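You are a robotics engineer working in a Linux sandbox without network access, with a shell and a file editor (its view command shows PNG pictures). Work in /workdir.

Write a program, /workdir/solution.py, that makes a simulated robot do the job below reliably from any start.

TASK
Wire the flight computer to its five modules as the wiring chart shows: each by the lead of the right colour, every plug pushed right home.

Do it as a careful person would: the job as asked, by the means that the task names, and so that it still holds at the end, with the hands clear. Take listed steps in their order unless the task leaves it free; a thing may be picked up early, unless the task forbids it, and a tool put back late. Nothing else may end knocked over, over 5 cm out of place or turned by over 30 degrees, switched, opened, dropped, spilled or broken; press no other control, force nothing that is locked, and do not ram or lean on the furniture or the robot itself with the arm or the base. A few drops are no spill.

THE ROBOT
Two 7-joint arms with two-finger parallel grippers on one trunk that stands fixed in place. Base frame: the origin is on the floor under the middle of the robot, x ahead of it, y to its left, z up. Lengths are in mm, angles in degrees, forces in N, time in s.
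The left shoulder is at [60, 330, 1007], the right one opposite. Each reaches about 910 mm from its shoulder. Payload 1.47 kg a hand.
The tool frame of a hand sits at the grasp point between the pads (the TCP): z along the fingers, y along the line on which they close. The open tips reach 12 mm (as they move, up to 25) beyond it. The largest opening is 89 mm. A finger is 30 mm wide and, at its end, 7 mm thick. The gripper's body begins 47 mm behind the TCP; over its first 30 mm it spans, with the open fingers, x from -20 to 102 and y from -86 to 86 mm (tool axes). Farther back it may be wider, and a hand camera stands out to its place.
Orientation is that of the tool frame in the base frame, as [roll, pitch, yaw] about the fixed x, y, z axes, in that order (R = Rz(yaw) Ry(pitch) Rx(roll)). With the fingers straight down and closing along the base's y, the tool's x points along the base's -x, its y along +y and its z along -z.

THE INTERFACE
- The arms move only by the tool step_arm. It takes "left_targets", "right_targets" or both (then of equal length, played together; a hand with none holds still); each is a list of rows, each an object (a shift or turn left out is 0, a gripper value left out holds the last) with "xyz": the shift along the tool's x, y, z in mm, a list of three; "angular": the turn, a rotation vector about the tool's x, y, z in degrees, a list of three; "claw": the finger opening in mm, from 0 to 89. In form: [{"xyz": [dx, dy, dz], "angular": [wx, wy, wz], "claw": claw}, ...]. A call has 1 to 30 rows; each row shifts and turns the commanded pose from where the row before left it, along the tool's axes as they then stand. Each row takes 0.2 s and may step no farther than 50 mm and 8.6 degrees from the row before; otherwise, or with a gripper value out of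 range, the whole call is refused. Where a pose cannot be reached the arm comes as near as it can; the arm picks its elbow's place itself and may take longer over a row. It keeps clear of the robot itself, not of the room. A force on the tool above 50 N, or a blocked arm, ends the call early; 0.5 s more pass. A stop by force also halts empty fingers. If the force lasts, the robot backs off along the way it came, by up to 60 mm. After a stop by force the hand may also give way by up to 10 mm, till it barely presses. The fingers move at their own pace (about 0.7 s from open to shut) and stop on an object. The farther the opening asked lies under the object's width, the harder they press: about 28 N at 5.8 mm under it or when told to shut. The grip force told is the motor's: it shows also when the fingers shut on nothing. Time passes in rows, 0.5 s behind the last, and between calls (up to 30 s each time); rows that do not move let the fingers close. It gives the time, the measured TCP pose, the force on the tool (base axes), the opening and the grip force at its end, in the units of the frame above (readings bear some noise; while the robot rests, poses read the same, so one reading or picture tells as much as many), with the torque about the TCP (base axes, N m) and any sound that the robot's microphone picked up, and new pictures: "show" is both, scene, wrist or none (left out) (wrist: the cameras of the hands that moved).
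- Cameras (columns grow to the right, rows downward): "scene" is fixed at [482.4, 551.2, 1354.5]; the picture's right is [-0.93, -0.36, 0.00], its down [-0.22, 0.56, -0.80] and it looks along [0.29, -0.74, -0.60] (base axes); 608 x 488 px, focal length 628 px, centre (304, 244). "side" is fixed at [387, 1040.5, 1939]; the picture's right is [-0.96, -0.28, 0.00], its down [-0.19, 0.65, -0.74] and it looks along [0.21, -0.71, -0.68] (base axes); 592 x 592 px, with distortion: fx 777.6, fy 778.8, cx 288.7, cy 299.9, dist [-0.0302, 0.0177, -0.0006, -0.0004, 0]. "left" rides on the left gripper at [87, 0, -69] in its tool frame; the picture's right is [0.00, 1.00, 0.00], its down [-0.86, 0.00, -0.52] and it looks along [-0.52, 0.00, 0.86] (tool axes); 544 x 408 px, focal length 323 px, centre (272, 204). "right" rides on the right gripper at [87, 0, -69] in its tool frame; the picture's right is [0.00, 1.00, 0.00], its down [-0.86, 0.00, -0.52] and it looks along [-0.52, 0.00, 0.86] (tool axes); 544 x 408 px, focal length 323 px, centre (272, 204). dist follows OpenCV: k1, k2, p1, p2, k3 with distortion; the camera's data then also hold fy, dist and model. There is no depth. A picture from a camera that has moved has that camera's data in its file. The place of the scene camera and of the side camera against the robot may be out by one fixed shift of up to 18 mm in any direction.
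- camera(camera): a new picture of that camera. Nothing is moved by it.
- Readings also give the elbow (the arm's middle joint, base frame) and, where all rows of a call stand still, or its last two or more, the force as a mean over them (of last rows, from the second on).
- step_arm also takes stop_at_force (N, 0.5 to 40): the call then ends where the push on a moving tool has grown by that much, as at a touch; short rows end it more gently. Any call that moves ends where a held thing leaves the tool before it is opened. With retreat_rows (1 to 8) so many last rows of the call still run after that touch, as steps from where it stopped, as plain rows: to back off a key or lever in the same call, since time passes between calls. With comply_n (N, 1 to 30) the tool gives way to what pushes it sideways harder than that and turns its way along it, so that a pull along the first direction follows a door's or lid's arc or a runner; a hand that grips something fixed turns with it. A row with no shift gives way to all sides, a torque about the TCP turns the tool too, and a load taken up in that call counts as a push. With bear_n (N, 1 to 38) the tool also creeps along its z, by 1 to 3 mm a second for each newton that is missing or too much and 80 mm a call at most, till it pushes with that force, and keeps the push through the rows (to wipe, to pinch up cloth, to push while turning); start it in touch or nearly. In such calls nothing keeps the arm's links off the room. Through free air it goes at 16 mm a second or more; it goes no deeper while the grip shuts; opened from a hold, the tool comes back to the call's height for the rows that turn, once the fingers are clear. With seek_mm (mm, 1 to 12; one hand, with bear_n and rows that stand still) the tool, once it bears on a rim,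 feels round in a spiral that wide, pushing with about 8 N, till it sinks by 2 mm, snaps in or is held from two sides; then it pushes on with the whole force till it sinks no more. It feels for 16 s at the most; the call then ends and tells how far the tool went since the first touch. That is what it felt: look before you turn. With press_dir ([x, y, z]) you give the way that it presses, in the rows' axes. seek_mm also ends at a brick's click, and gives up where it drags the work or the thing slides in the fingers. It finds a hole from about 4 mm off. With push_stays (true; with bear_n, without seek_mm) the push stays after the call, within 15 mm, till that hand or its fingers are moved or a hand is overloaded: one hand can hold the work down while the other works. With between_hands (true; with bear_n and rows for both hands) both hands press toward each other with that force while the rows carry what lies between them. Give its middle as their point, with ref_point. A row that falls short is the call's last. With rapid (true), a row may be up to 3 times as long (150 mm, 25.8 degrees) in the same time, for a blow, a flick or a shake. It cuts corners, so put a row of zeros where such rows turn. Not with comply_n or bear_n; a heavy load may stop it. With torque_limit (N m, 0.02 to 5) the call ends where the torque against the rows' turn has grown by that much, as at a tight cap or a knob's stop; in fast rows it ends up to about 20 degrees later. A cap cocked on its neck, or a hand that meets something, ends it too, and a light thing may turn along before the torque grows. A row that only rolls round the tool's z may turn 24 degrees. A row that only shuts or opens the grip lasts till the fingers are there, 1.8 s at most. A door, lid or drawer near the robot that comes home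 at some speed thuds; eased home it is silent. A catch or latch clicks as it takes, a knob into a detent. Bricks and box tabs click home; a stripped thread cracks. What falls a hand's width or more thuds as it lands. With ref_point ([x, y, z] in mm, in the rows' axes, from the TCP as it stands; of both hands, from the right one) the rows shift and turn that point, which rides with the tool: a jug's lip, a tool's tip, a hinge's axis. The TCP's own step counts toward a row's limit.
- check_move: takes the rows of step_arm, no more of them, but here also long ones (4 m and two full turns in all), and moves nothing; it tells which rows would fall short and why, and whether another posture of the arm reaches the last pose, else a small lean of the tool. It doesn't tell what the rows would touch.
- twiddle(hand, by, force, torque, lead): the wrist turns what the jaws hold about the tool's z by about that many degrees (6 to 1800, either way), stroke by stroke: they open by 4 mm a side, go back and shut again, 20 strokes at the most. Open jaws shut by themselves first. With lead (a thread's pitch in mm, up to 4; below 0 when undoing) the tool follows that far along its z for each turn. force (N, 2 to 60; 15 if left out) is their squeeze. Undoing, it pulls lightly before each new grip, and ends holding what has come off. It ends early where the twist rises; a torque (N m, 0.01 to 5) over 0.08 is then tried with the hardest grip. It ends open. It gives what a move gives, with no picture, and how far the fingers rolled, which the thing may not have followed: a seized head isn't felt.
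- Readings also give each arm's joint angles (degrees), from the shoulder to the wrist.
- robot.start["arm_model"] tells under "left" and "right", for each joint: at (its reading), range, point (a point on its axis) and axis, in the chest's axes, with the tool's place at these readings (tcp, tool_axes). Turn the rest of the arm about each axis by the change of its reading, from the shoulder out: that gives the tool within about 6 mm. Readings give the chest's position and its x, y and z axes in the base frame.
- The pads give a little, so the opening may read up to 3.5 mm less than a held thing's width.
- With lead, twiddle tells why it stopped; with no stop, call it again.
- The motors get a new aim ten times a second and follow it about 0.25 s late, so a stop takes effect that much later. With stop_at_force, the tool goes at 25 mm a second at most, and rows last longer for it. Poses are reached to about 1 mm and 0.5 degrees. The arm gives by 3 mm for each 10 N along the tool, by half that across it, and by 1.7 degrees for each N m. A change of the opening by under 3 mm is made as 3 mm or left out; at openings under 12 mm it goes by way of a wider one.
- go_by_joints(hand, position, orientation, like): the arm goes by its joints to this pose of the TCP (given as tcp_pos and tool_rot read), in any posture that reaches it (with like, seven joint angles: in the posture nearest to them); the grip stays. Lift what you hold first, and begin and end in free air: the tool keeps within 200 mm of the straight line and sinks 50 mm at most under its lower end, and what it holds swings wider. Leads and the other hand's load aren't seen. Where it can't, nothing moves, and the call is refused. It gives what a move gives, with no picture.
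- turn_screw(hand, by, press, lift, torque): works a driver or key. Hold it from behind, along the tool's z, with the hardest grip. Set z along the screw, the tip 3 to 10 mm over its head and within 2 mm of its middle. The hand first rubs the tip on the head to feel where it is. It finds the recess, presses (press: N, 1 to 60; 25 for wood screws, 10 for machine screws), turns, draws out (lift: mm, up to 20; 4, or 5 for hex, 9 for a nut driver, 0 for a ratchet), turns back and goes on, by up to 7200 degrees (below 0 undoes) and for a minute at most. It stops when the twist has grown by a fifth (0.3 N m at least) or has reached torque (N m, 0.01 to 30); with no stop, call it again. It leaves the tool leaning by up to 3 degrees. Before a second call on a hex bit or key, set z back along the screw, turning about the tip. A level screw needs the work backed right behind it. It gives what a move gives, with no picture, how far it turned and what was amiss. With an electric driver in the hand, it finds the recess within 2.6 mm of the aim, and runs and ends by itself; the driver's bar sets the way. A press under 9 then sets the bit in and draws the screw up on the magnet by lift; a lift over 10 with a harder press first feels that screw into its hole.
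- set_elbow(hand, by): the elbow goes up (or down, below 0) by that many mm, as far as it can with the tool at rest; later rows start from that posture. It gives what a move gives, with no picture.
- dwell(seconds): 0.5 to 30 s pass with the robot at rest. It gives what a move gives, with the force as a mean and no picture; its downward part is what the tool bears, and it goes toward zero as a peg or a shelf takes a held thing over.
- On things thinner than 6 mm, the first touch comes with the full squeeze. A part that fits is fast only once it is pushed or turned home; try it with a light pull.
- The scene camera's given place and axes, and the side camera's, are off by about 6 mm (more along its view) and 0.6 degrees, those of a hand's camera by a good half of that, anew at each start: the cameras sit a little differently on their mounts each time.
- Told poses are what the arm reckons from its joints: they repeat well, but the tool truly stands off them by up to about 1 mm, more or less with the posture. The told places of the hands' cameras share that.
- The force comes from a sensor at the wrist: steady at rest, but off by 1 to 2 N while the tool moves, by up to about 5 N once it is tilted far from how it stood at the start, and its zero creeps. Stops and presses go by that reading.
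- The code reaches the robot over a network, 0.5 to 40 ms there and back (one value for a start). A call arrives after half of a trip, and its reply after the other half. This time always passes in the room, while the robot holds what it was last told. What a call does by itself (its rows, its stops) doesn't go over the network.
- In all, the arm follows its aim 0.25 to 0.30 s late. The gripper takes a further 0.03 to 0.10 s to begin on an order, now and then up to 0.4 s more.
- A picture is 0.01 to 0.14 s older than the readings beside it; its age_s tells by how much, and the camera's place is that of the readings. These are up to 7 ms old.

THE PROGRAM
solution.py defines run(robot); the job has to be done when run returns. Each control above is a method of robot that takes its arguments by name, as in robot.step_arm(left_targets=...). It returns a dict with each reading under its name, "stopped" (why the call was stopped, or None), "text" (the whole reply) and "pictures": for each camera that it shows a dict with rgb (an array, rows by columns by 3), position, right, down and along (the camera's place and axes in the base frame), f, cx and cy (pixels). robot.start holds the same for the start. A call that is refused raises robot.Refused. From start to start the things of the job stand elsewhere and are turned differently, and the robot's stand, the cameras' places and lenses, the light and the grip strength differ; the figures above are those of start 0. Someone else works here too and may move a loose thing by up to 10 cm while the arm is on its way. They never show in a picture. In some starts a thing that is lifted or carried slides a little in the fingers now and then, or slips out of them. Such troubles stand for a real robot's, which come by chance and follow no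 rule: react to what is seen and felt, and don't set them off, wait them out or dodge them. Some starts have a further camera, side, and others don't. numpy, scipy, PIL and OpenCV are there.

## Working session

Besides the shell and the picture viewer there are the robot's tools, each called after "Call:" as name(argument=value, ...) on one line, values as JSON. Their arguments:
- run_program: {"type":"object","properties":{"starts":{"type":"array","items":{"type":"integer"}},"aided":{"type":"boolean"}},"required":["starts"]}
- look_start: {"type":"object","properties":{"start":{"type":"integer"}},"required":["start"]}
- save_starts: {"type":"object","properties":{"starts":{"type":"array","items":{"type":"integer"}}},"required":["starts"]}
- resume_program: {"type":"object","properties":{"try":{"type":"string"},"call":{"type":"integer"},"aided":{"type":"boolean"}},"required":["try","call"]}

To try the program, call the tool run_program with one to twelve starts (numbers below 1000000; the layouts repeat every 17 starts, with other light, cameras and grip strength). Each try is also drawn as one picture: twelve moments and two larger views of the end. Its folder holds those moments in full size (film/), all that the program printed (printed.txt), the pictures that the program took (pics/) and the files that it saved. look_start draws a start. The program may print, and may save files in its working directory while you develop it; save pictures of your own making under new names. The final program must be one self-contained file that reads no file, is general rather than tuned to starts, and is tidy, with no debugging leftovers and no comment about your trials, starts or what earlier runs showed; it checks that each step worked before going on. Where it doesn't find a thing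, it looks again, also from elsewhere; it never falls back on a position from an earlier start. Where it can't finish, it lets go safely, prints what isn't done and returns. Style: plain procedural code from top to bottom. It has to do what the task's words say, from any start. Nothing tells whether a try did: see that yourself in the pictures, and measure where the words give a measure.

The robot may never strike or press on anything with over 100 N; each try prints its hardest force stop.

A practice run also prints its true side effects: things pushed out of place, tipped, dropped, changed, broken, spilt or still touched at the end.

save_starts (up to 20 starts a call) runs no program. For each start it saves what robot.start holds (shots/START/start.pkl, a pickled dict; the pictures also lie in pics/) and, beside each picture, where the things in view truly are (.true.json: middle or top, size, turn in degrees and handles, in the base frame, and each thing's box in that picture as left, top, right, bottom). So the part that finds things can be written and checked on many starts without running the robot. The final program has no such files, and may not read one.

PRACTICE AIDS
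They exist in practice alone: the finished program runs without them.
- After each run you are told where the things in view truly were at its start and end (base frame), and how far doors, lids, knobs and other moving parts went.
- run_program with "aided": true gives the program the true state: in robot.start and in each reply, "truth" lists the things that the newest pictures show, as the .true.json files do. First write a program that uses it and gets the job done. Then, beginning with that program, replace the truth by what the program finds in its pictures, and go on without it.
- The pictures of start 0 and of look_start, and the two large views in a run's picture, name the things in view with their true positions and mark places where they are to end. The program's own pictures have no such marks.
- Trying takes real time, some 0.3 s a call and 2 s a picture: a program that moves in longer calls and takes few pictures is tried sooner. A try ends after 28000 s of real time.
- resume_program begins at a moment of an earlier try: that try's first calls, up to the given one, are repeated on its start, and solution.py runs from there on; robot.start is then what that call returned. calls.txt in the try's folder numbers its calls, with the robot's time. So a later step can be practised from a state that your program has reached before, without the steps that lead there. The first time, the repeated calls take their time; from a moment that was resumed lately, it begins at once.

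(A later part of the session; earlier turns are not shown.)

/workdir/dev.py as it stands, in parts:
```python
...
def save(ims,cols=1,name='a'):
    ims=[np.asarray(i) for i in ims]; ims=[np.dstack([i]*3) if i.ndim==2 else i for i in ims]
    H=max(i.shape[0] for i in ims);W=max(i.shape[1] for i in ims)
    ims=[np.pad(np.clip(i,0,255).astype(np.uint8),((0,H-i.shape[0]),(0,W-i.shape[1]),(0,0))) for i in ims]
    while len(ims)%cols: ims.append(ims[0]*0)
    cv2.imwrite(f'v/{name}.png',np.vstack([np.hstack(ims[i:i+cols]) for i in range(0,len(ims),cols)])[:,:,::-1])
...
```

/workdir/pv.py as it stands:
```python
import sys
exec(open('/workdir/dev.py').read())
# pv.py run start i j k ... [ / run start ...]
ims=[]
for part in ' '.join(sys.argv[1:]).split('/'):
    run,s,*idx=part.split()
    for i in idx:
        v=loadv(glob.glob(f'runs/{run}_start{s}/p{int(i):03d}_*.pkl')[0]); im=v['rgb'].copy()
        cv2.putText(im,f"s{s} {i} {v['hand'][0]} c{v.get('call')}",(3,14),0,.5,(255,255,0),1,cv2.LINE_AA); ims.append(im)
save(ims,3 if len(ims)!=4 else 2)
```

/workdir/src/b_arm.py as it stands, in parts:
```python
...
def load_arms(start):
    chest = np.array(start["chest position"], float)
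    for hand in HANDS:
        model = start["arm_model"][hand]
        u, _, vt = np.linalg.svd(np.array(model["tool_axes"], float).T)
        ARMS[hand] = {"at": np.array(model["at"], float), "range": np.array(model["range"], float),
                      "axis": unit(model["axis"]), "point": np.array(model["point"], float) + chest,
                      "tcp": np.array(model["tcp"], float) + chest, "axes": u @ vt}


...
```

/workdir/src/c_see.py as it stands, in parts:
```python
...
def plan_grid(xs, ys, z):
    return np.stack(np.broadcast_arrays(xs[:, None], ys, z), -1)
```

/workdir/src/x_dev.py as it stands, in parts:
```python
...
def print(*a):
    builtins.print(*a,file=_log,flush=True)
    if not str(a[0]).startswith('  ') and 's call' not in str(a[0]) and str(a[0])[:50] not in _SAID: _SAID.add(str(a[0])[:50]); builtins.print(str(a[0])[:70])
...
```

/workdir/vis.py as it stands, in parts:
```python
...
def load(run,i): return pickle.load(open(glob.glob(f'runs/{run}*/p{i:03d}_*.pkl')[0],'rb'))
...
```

View /workdir/v/b.png

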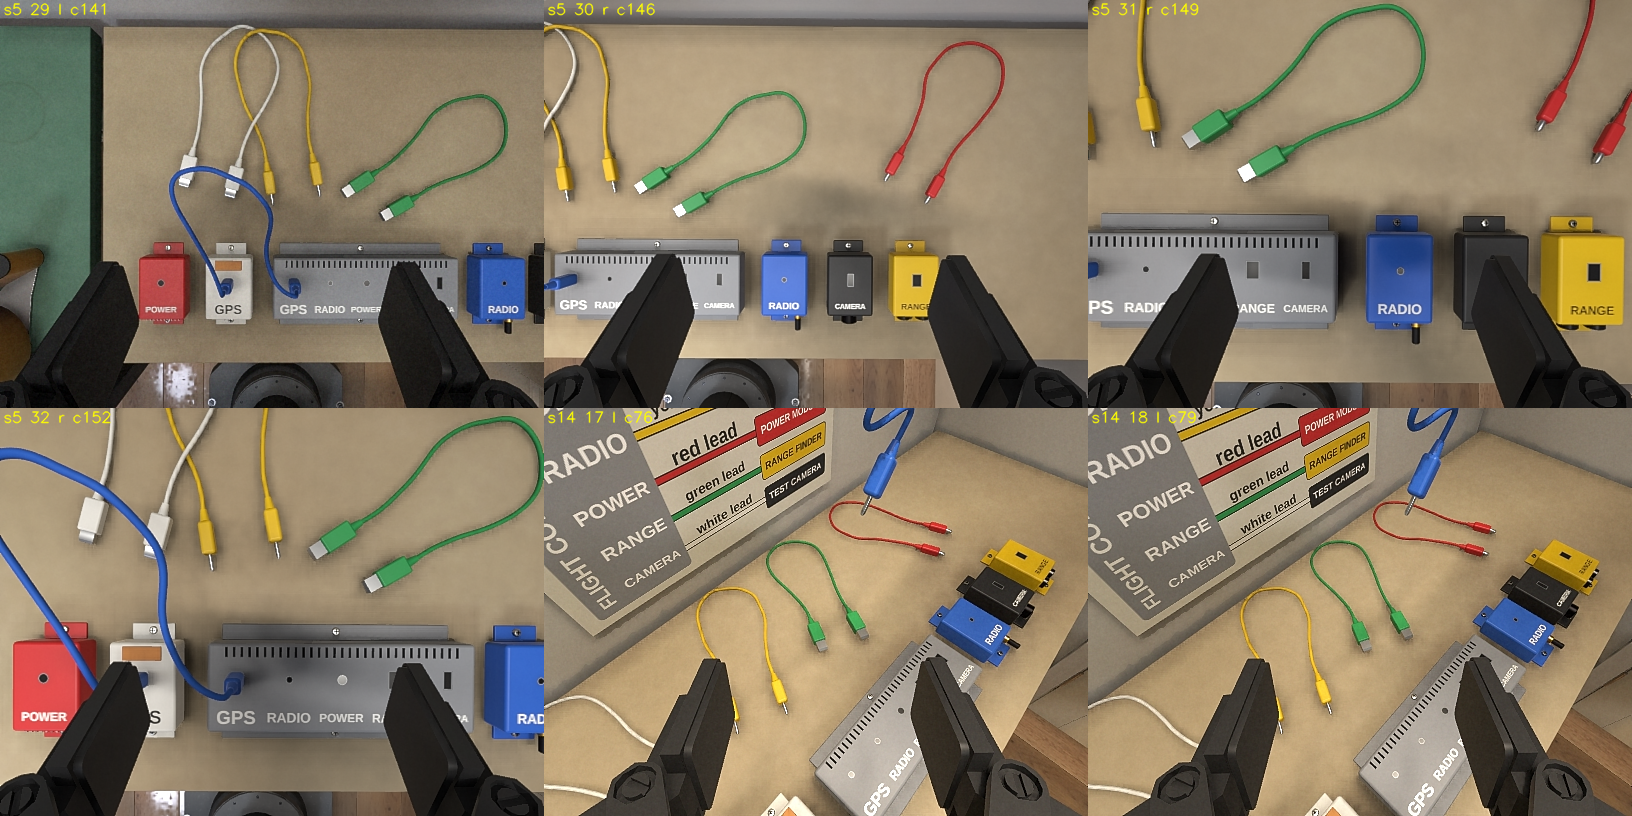

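View /workdir/v/a.png

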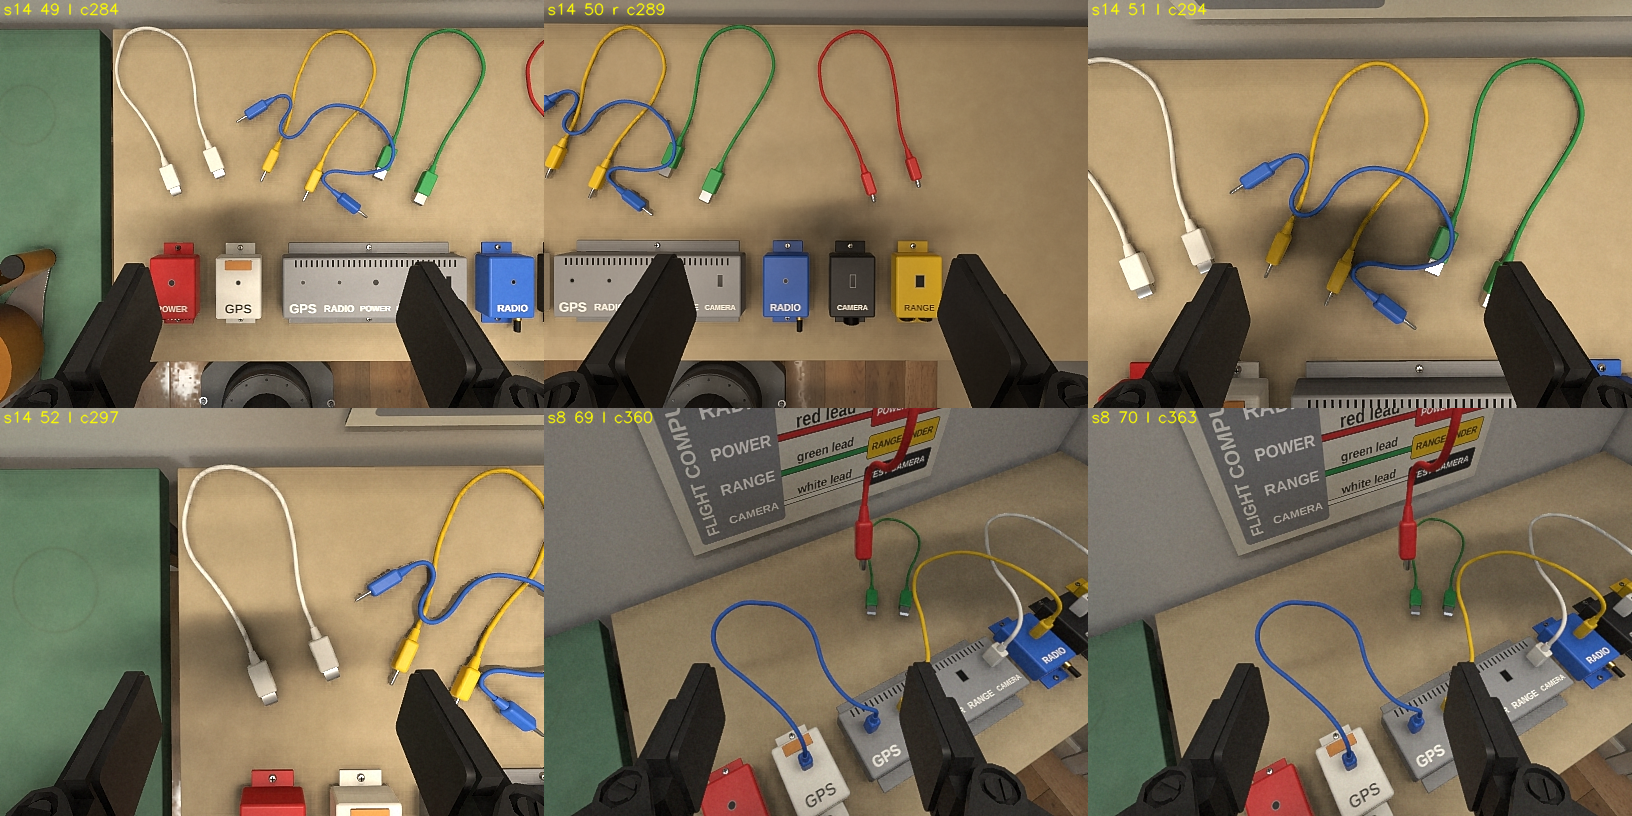

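```bash
cd /workdir && head -30 runs/023_start14/log.txt | cut -c1-200; grep -n "red" runs/023_start8/log.txt | head -5; grep -A12 "red done 0 L None R None" runs/023_start8/log.txt | head -16 | cut -c1-200; python pv.py 023 14 0 1 12 / 023 8 0 63 65
```

```text
51s call 41 pic 11 blue done 0 L None R None
   seen [ 783.  -282.6  746.8] tail [1.0, 0.03, -0.02] thin [0.02, -0.01, 1.0] err [2.5 1.3 0.9] tilt 90 yaw -88.0 z [740.0, 752.0]
   seen [ 780.1 -227.1  747.1] tail [1.0, 0.01, -0.03] thin [0.03, 0.0, 1.0] err [2.6 0.9 1.1] tilt 90 yaw -87.0 z [740.0, 752.0]
   kinked 0.4
   kinked 1.0
   choice right front [-19.5   0.   22.5] at [ 783.  -282.6  746.8] width 12 cost 31 way [-0.03, 0.14, -0.99] q [-1. 66.  4. 47.  4. 69. -2.]
   relook [ 0.2 -0.6 -0.6] tail [1.0, 0.03, -0.01] share 0.92 err [2.7 0.7 0.3] tilt 90 yaw -88.0 z [740.0, 752.0]
   shut 12.3 F [-0.9 -0.1  2.4]
   in right pic 16 off(way,side,tail) [ 0.1  0.1 -3.3] tilt 83 wanted 84
88s call 69 pic 17 blue done 0 L None R front
   both #28 cost 67 right [ 605.9 -225.9 1231.9] [ -3.  -7.  -1. 101.  52.  63. -75.] other [ 648.5 -142.2  940.2] [ 41.  42.   1. 102.  12. -33.  -8.]
   moved 0
blue lead: no plug is seen hanging
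107s call 83 pic 20 blue done 0 L None R front
   both #28 cost 67 right [ 605.9 -225.9 1231.9] [ -3.  -7.  -1. 101.  52.  63. -75.] other [ 648.5 -142.2  940.2] [ 41.  42.   1. 102.  12. -33.  -8.]
   moved 0
blue lead: no plug is seen hanging
127s call 99 pic 23 blue done 0 L None R front
   both #28 cost 67 right [ 605.9 -225.9 1231.9] [ -3.  -7.  -1. 101.  52.  63. -75.] other [ 648.5 -142.2  940.2] [ 41.  42.   1. 102.  12. -33.  -8.]
   moved 0
blue lead: no plug is seen hanging
148s call 115 pic 26 blue done 0 L None R carry
   lay right [ 714.5 -316.9  791.6] from [ 727.7 -164.2 1180.5] x [0.5, 0.87, 0.0] cost -35 effort 15 17 edge False q [ -4.  22.   9.  71.  42.  62. -69.] [ -6.  48.  10.  76.  -9.  56. -54.]
173s call 128 pic 26 blue done 0 L None R None
   seen [ 724.7 -286.4  748.1] tail [0.59, 0.81, 0.01] thin [0.32, -0.24, 0.91] err [1.9 2.4 0.1] tilt 90 yaw -35.0 z [740.0, 757.0]
   kinked 1.0
   choice right front [-19.5   0.   20.5] at [ 724.7 -286.4  748.1] width 12 cost 1 way [-0.08, 0.06, -1.0] q [ -5.  54.  10.  69.  -5.  62. -51.]
   relook [-0.4 -0.1  0.4] tail [0.59, 0.81, -0.04] share 0.94 err [1.5 2.3 0.6] tilt 90 yaw -35.0 z [740.0, 757.0]
   shut 16.5 F [-0.1  0.2  0.4]
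   in right pic 31 off(way,side,tail) [ 0.1  0.2 -3.4] tilt 90 wanted 88
85:423s call 321 pic 62 red done 0 L None R None
94:461s call 350 pic 68 red done 0 L None R front
100:red lead: the left hand missed the lead
101:494s call 375 pic 73 red done 0 L None R front
108:525s call 402 pic 78 red done 0 L carry R front
423s call 321 pic 62 red done 0 L None R None
   seen [ 802.1 -374.1  745.1] tail [0.97, 0.26, 0.01] thin [-0.02, 0.03, 1.0] err [ 1.6  0.  -0.9] tilt 90 yaw -75.0 z [740.0, 752.0]
   seen [ 787.8 -320.1  744.9] tail [0.97, 0.25, 0.01] thin [-0.0, -0.01, 1.0] err [ 1.2  0.  -1.1] tilt 90 yaw -75.0 z [740.0, 752.0]
   kinked 0.8
   kinked 0.0
   choice right front [-19.5   0.   21. ] at [ 787.8 -320.1  744.9] width 12 cost 8 way [0.01, -0.01, -1.0] q [  0.  65.   1.  50.  -2.  65. -13.]
   relook [ 0.4  0.5 -0.1] tail [0.97, 0.25, -0.0] share 0.96 err [ 1.6  0.5 -1.2] tilt 90 yaw -75.0 z [740.0, 752.0]
   shut 12.0 F [ 0.1 -0.6  0.2]
   in right pic 67 off(way,side,tail) [-2.3  0.3 -2.1] tilt 83 wanted 84
461s call 350 pic 68 red done 0 L None R front
   both #32 cost 63 right [ 634.8 -111.8 1229. ] [  4.  11.   0.  80.  53.  74. -79.] other [645.7 -20.5 938.7] [ 49.  35.  -7. 115.  38. -41. -16.]
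   moved 146
   moved 0
```

View /workdir/v/a.png

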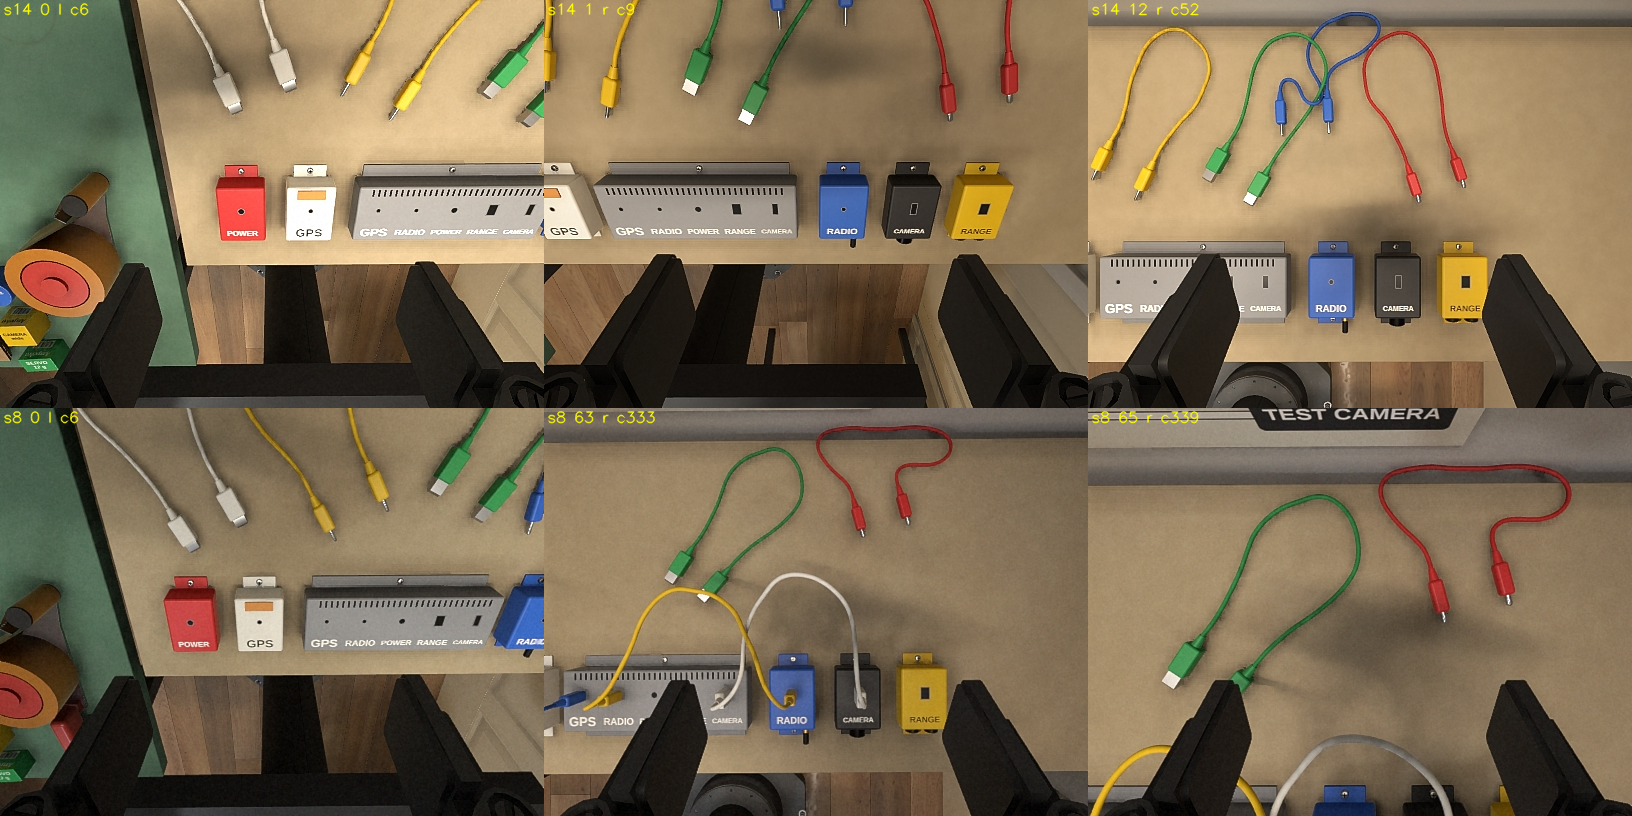

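```bash
cd /workdir && sed -n '94,200p' runs/023_start8/log.txt | grep -v "moved\|both" | cut -c1-170 | head -70; python pv.py 023 8 70 71 72 75 76 77
```

```text
461s call 350 pic 68 red done 0 L None R front
   hangs [668.6 -24.1 945.7] off [10.3 -0.2 27.5] tail [0.39, -0.18, 0.9] twist -8 err [ 1.8 -0.2 -0.8] tilt 27 yaw 155.0 z [923.0, 971.0]
   relook [ 0.7 -0.  -0.6] tail [0.46, -0.2, 0.86] share 0.96 err [ 2.6 -0.2 -1.4] tilt 27 yaw 155.0 z [923.0, 971.0]
red lead: the left hand missed the lead
494s call 375 pic 73 red done 0 L None R front
   hangs [667.  -28.  946.2] off [ 8.6 -4.1 27.9] tail [0.43, -0.17, 0.89] twist -12 err [ 1.2 -0.1 -0.4] tilt 29 yaw 154.0 z [923.0, 971.0]
   relook [ 0.8  0.1 -0.4] tail [0.47, -0.19, 0.86] share 0.96 err [ 2.  -0.  -0.8] tilt 29 yaw 154.0 z [923.0, 971.0]
   shut 12.9 F [-0.2 -0.5 -0.2] lean -2
   in left pic 77 off(way,side,tail) [11.8 -1.1  7. ] tilt 30 wanted 30
525s call 402 pic 78 red done 0 L carry R front
535s call 410 pic 78 red done 0 L None R front
   hangs [666.6 -32.  931.8] off [ 8.2 -8.1 13.6] tail [0.36, -0.13, 0.92] twist -9 err [ 1.8 -0.1  0.2] tilt 24 yaw 155.0 z [908.0, 957.0]
   relook [ 0.7 -0.1 -0.6] tail [0.42, -0.15, 0.89] share 0.95 err [ 2.5 -0.2 -0.4] tilt 24 yaw 155.0 z [908.0, 957.0]
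red lead: the left hand missed the lead
554s call 428 pic 82 red done 0 L None R front
   hangs [667.2 -31.2 931.2] off [ 8.9 -7.3 13. ] tail [0.33, -0.11, 0.94] twist -8 err [ 1.4 -0.2 -0.3] tilt 24 yaw 156.0 z [908.0, 957.0]
   relook [ 0.7  0.  -0.1] tail [0.39, -0.14, 0.91] share 0.95 err [ 2.1 -0.2 -0.4] tilt 24 yaw 156.0 z [908.0, 957.0]
   shut 12.9 F [-0.2 -0.5 -0.1] lean 5
   in left pic 86 off(way,side,tail) [10.7 -1.3  3.6] tilt 27 wanted 25
586s call 453 pic 87 red done 0 L carry R front
598s call 464 pic 87 red done 0 L None R front
   hangs [665.2 -27.3 927.7] off [ 6.9 -3.4  9.5] tail [0.34, -0.11, 0.94] twist -4 err [1.4 0.6 0.2] tilt 22 yaw 158.0 z [904.0, 953.0]
   relook [ 0.7 -0.2 -0.1] tail [0.41, -0.13, 0.9] share 0.94 err [2.1 0.4 0. ] tilt 22 yaw 158.0 z [904.0, 953.0]
red lead: the left hand missed the lead
620s call 483 pic 91 red done 0 L None R front
   hangs [667.4 -31.  927.6] off [ 9.  -7.1  9.4] tail [0.32, -0.1, 0.94] twist -7 err [ 1.5 -0.   0.1] tilt 21 yaw 157.0 z [904.0, 953.0]
   relook [ 0.6 -0.1 -0.5] tail [0.39, -0.12, 0.92] share 0.94 err [ 2.1 -0.2 -0.4] tilt 21 yaw 157.0 z [904.0, 953.0]
   shut 12.0 F [-0.2 -0.3 -0.3] lean 5
   in left pic 95 off(way,side,tail) [14.5 -1.5  5.6] tilt 22 wanted 24
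652s call 510 pic 96 red done 0 L carry R front
658s call 515 pic 96 red done 0 L None R front
   hangs [666.  -30.5 926.5] off [ 7.6 -6.6  8.3] tail [0.32, -0.1, 0.94] twist -7 err [ 1.1  0.4 -1. ] tilt 21 yaw 157.0 z [903.0, 952.0]
   relook [ 0.6 -0.1 -0.1] tail [0.37, -0.12, 0.92] share 0.95 err [ 1.7  0.3 -1.1] tilt 21 yaw 157.0 z [903.0, 952.0]
   shut 12.4 F [-0.5 -0.3 -0.2] lean 6
   in left pic 100 off(way,side,tail) [10.4 -0.4  3.1] tilt 22 wanted 23
681s call 535 pic 101 red done 0 L carry R front
691s call 545 pic 101 red done 0 L None R front
   hangs [666.  -30.9 926.1] off [ 7.7 -7.   7.9] tail [0.31, -0.1, 0.95] twist -10 err [1.2 0.  0.6] tilt 20 yaw 157.0 z [901.0, 951.0]
   relook [ 0.9 -0.4 -0.5] tail [0.35, -0.11, 0.93] share 0.93 err [ 2.1 -0.3  0. ] tilt 20 yaw 157.0 z [901.0, 951.0]
   shut 12.0 F [-0.4 -0.4 -0.1] lean 6
   in left pic 105 off(way,side,tail) [9.6 0.  0.8] tilt 21 wanted 22
712s call 565 pic 106 red done 0 L carry R front
722s call 574 pic 106 red done 0 L None R front
   hangs [666.2 -33.3 924.5] off [ 7.8 -9.4  6.3] tail [0.31, -0.09, 0.95] twist -8 err [ 1.3  0.6 -0. ] tilt 18 yaw 157.0 z [900.0, 950.0]
   relook [ 0.7 -0.1 -0.5] tail [0.34, -0.1, 0.93] share 0.93 err [ 2.1  0.5 -0.5] tilt 18 yaw 157.0 z [900.0, 950.0]
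   shut 12.0 F [-0.5 -0.3 -0.2] lean 6
   in left pic 110 off(way,side,tail) [ 7.7 -0.7  1.5] tilt 19 wanted 21
744s call 594 pic 111 red done 0 L carry R front
753s call 602 pic 111 red done 0 L None R front
   hangs [663.  -31.  923.5] off [ 4.7 -7.   5.3] tail [0.33, -0.1, 0.94] twist -5 err [ 1.2 -0.   0. ] tilt 19 yaw 158.0 z [899.0, 949.0]
   relook [ 0.6 -0.1 -0.3] tail [0.34, -0.11, 0.93] share 0.95 err [ 1.9 -0.1 -0.3] tilt 19 yaw 158.0 z [899.0, 949.0]
   shut 12.0 F [-0.2 -0.2 -0.1] lean 5
   in left pic 115 off(way,side,tail) [6.4 0.  2. ] tilt 19 wanted 21
775s call 622 pic 116 red done 0 L carry R front
784s call 630 pic 116 red done 0 L None R front
   hangs [662.5 -29.  923.6] off [ 4.2 -5.   5.4] tail [0.31, -0.1, 0.95] twist -8 err [ 1.7 -0.   0.1] tilt 19 yaw 158.0 z [899.0, 949.0]
   relook [ 0.5 -0.1 -0.3] tail [0.33, -0.11, 0.94] share 0.94 err [ 2.2 -0.1 -0.2] tilt 19 yaw 158.0 z [899.0, 949.0]
   shut 12.4 F [-0.1 -0.3 -0.1] lean 6
   in left pic 120 off(way,side,tail) [ 7.3 -0.1  1.2] tilt 21 wanted 21
804s call 650 pic 121 red done 0 L carry R front
814s call 659 pic 121 red done 0 L None R front
   hangs [664.6 -29.4 923.5] off [ 6.3 -5.5  5.3] tail [0.31, -0.1, 0.95] twist -6 err [ 1.8 -0.4 -0.1] tilt 18 yaw 158.0 z [899.0, 949.0]
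   relook [ 0.4  0.  -0.2] tail [0.34, -0.11, 0.94] share 0.94 err [ 2.2 -0.4 -0.3] tilt 18 yaw 158.0 z [899.0, 949.0]
   shut 12.0 F [-0.5 -0.4  0.1] lean 6
   in left pic 125 off(way,side,tail) [ 7.  -0.6  1.2] tilt 21 wanted 21
837s call 679 pic 126 red done 0 L carry R front
848s call 690 pic 126 red done 0 L None R front
   hangs [663.8 -30.1 923.2] off [ 5.4 -6.2  5. ] tail [0.32, -0.1, 0.94] twist -6 err [ 0.9 -0.1 -0.3] tilt 18 yaw 158.0 z [899.0, 948.0]
   relook [ 0.4 -0.1 -0.2] tail [0.33, -0.11, 0.94] share 0.93 err [ 1.4 -0.2 -0.5] tilt 18 yaw 158.0 z [899.0, 948.0]
   shut 12.0 F [-0.6 -0.3  0.2] lean 6
```

View /workdir/v/a.png

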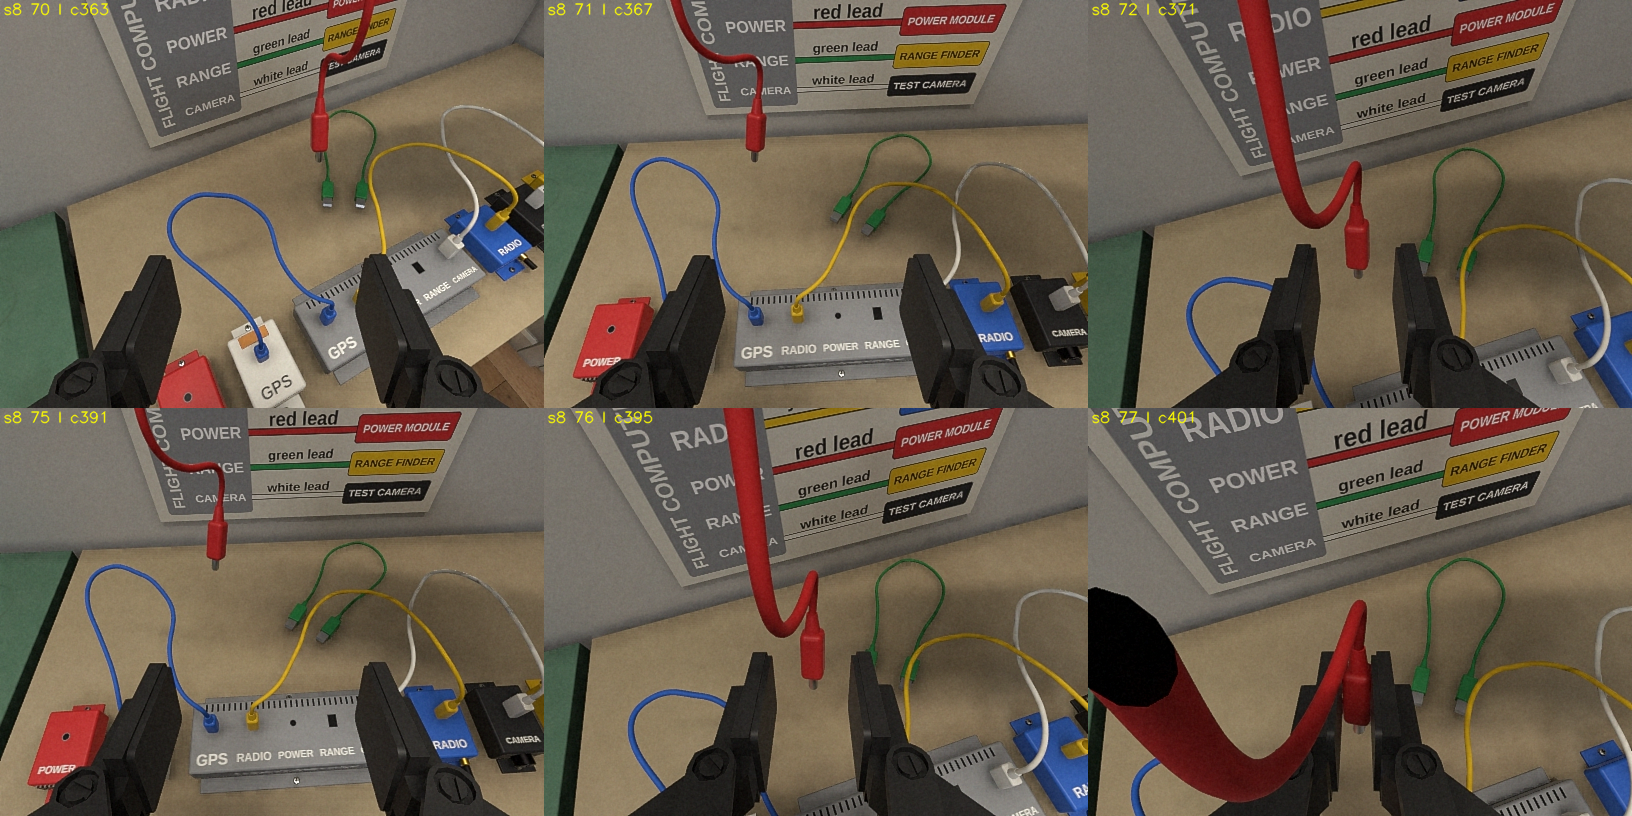

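```bash
cd /workdir && python - <<'P'
import json,glob,pickle,numpy as np,re
for s in (1,5,14,19,2,8):
    f=sorted(glob.glob(f'shots/{s}/pics/*scene*.true.json')+glob.glob(f'shots/{s}/*scene*.true.json'))
    T=json.load(open(f[0])); T=T if isinstance(T,list) else list(T.values())[0]
    P0={}
    for t in T:
        if 'plug' in t['name']: P0.setdefault(t['name'],[]).append(np.array(t['centre']))
    out=[]
    for f in sorted(glob.glob(f'runs/023_start{s}/p0[01]*.pkl'))[:13]:
        v=pickle.load(open(f,'rb'))
        for t in v['S'].get('truth',[]):
            if t['name'] in P0 and len(P0[t['name']])==2:
                d=min(((np.array(t['centre'])-p) for p in P0[t['name']]),key=np.linalg.norm)
                if np.linalg.norm(d)>8: out.append((f[-13:-4],v['call'],t['name'],t['centre'],[p.tolist() for p in P0[t['name']]]))
    print(s,out[:1])
P
ls runs/023_start8/ | grep -v pkl; ls runs | tail -30 | tr '\n' ' '
```

```text
calls.txt
film
film.png
log.txt
pics
printed.txt
solution.py
013_start5 014_start0 015_start0 016_start0 017_start0 018_start0 018_start13 018_start14 018_start2 018_start5 018_start8 019_start5 020_start1 020_start14 020_start19 020_start5 021_start1 021_start14 021_start19 021_start5 022_start1 022_start14 022_start19 022_start5 023_start1 023_start14 023_start19 023_start2 023_start5 023_start8 Traceback (most recent call last):
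  File "<stdin>", line 6, in <module>
TypeError: 'float' object is not iterable
```

```bash
cd /workdir && ls shots/8 shots/8/pics; head -c 700 shots/8/pics/*scene*.true.json
```

```text
shots/8:
pics
start.pkl

shots/8/pics:
000_left.json
000_left.png
000_left.true.json
000_right.json
000_right.png
000_right.true.json
000_scene.json
000_scene.png
000_scene.true.json
000_side.json
000_side.png
000_side.true.json
{"time_s": 0.0, "things": [{"name": "white lead", "centre": [786.0, 169.0, 743.0], "corners": [[832.0, 219.0, 742.0], [696.0, 155.0, 745.0], [722.0, 105.0, 745.0], [851.0, 173.0, 742.0]], "top_z": 745.0, "box": [121, 371, 245, 433]}, {"name": "white plug", "centre": [677.0, 145.0, 745.0], "size": [17.0, 10.0, 47.0], "yaw": -63.0, "tilt": 90, "foot_top_z": [740.0, 750.0], "box": [235, 422, 273, 440]}, {"name": "white plug", "centre": [703.0, 95.0, 745.0], "size": [17.0, 10.0, 47.0], "yaw": -63.0, "tilt": 90, "foot_top_z": [740.0, 750.0], "box": [245, 385, 281, 402]}, {"name": "yellow lead", "centre": [796.0, 38.0, 743.0], "corners": [[834.0, 95.0, 742.0], [708.0, 17.0, 746.0], [737.0, -31.0, 
```

```bash
cd /workdir && python - <<'P'
import json,glob,pickle,numpy as np,re
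for s in (1,5,14,19,2,8):
    P0={}
    for f in glob.glob(f'shots/{s}/pics/*.true.json'):
      for t in json.load(open(f))['things']:
        if 'plug' in t['name']: P0.setdefault(t['name'],set()).add(tuple(t['centre']))
    out=[]
    for f in sorted(glob.glob(f'runs/023_start{s}/p0[01]*.pkl'))[:13]:
        v=pickle.load(open(f,'rb'))
        for t in v['S'].get('truth',[]):
            if t['name'] in P0 and len(P0[t['name']])==2:
                d=min(((np.array(t['centre'])-p) for p in P0[t['name']]),key=np.linalg.norm)
                if np.linalg.norm(d)>8: out.append((f[-13:-4],v['call'],t['name'],t['centre'],P0[t['name']]))
    print(s,out[:2])
xs=[]
for s in range(37):
    m=0
    for f in glob.glob(f'shots/{s}/pics/*.true.json'):
      for t in json.load(open(f))['things']:
        if 'plug' in t['name']: m=max(m,t['centre'][0])
    xs.append(m)
print(xs)
P
head -12 runs/023_start8/calls.txt | cut -c1-150
```

```text
1 []
5 []
14 []
19 []
2 []
8 []
[758.0, 746.0, 730.0, 790.0, 742.0, 733.0, 760.0, 747.0, 801.0, 768.0, 789.0, 755.0, 737.0, 785.0, 779.0, 719.0, 753.0, 758.0, 746.0, 730.0, 790.0, 742.0, 733.0, 760.0, 747.0, 801.0, 768.0, 789.0, 755.0, 737.0, 785.0, 779.0, 719.0, 753.0, 758.0, 746.0, 730.0]
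1 3.6 s go_by_joints
2 7.0 s go_by_joints
3 8.4 s go_by_joints
4 10.6 s go_by_joints
5 11.6 s dwell
6 11.6 s camera
7 14.4 s go_by_joints
8 15.5 s dwell
9 15.5 s camera
10 18.3 s go_by_joints
11 20.5 s go_by_joints
12 21.5 s dwell
```

```bash
cd /workdir && cat > t32.py <<'P'
exec(open('dev.py').read())
ims=[]
for s in range(17):
    best=None
    for s2 in (s,s+17,s+34):
        if not os.path.exists(f'shots/{s2}/start.pkl'): continue
        st=pickle.load(open(f'shots/{s2}/start.pkl','rb'))
        if 'side' in st['pictures'] : best=st['pictures']['side']; break
        best=best or st['pictures']['scene']
    v=best; g=plan_grid(np.arange(930,630,-1.35),np.arange(260,-480,-1.35),742.)
    d=g-np.array(v['position']); z=d@v['along']; u=(d@v['right'])/z*v['f']+v['cx']; w=(d@v['down'])/z*v['f']+v['cy']
    im=cv2.remap(v['rgb'],u.astype('f4'),w.astype('f4'),cv2.INTER_CUBIC); cv2.putText(im,str(s),(3,14),0,.5,(255,255,0),1,cv2.LINE_AA); ims.append(im)
save(ims,3)
P
python t32.py
```

```text
(no output)
```

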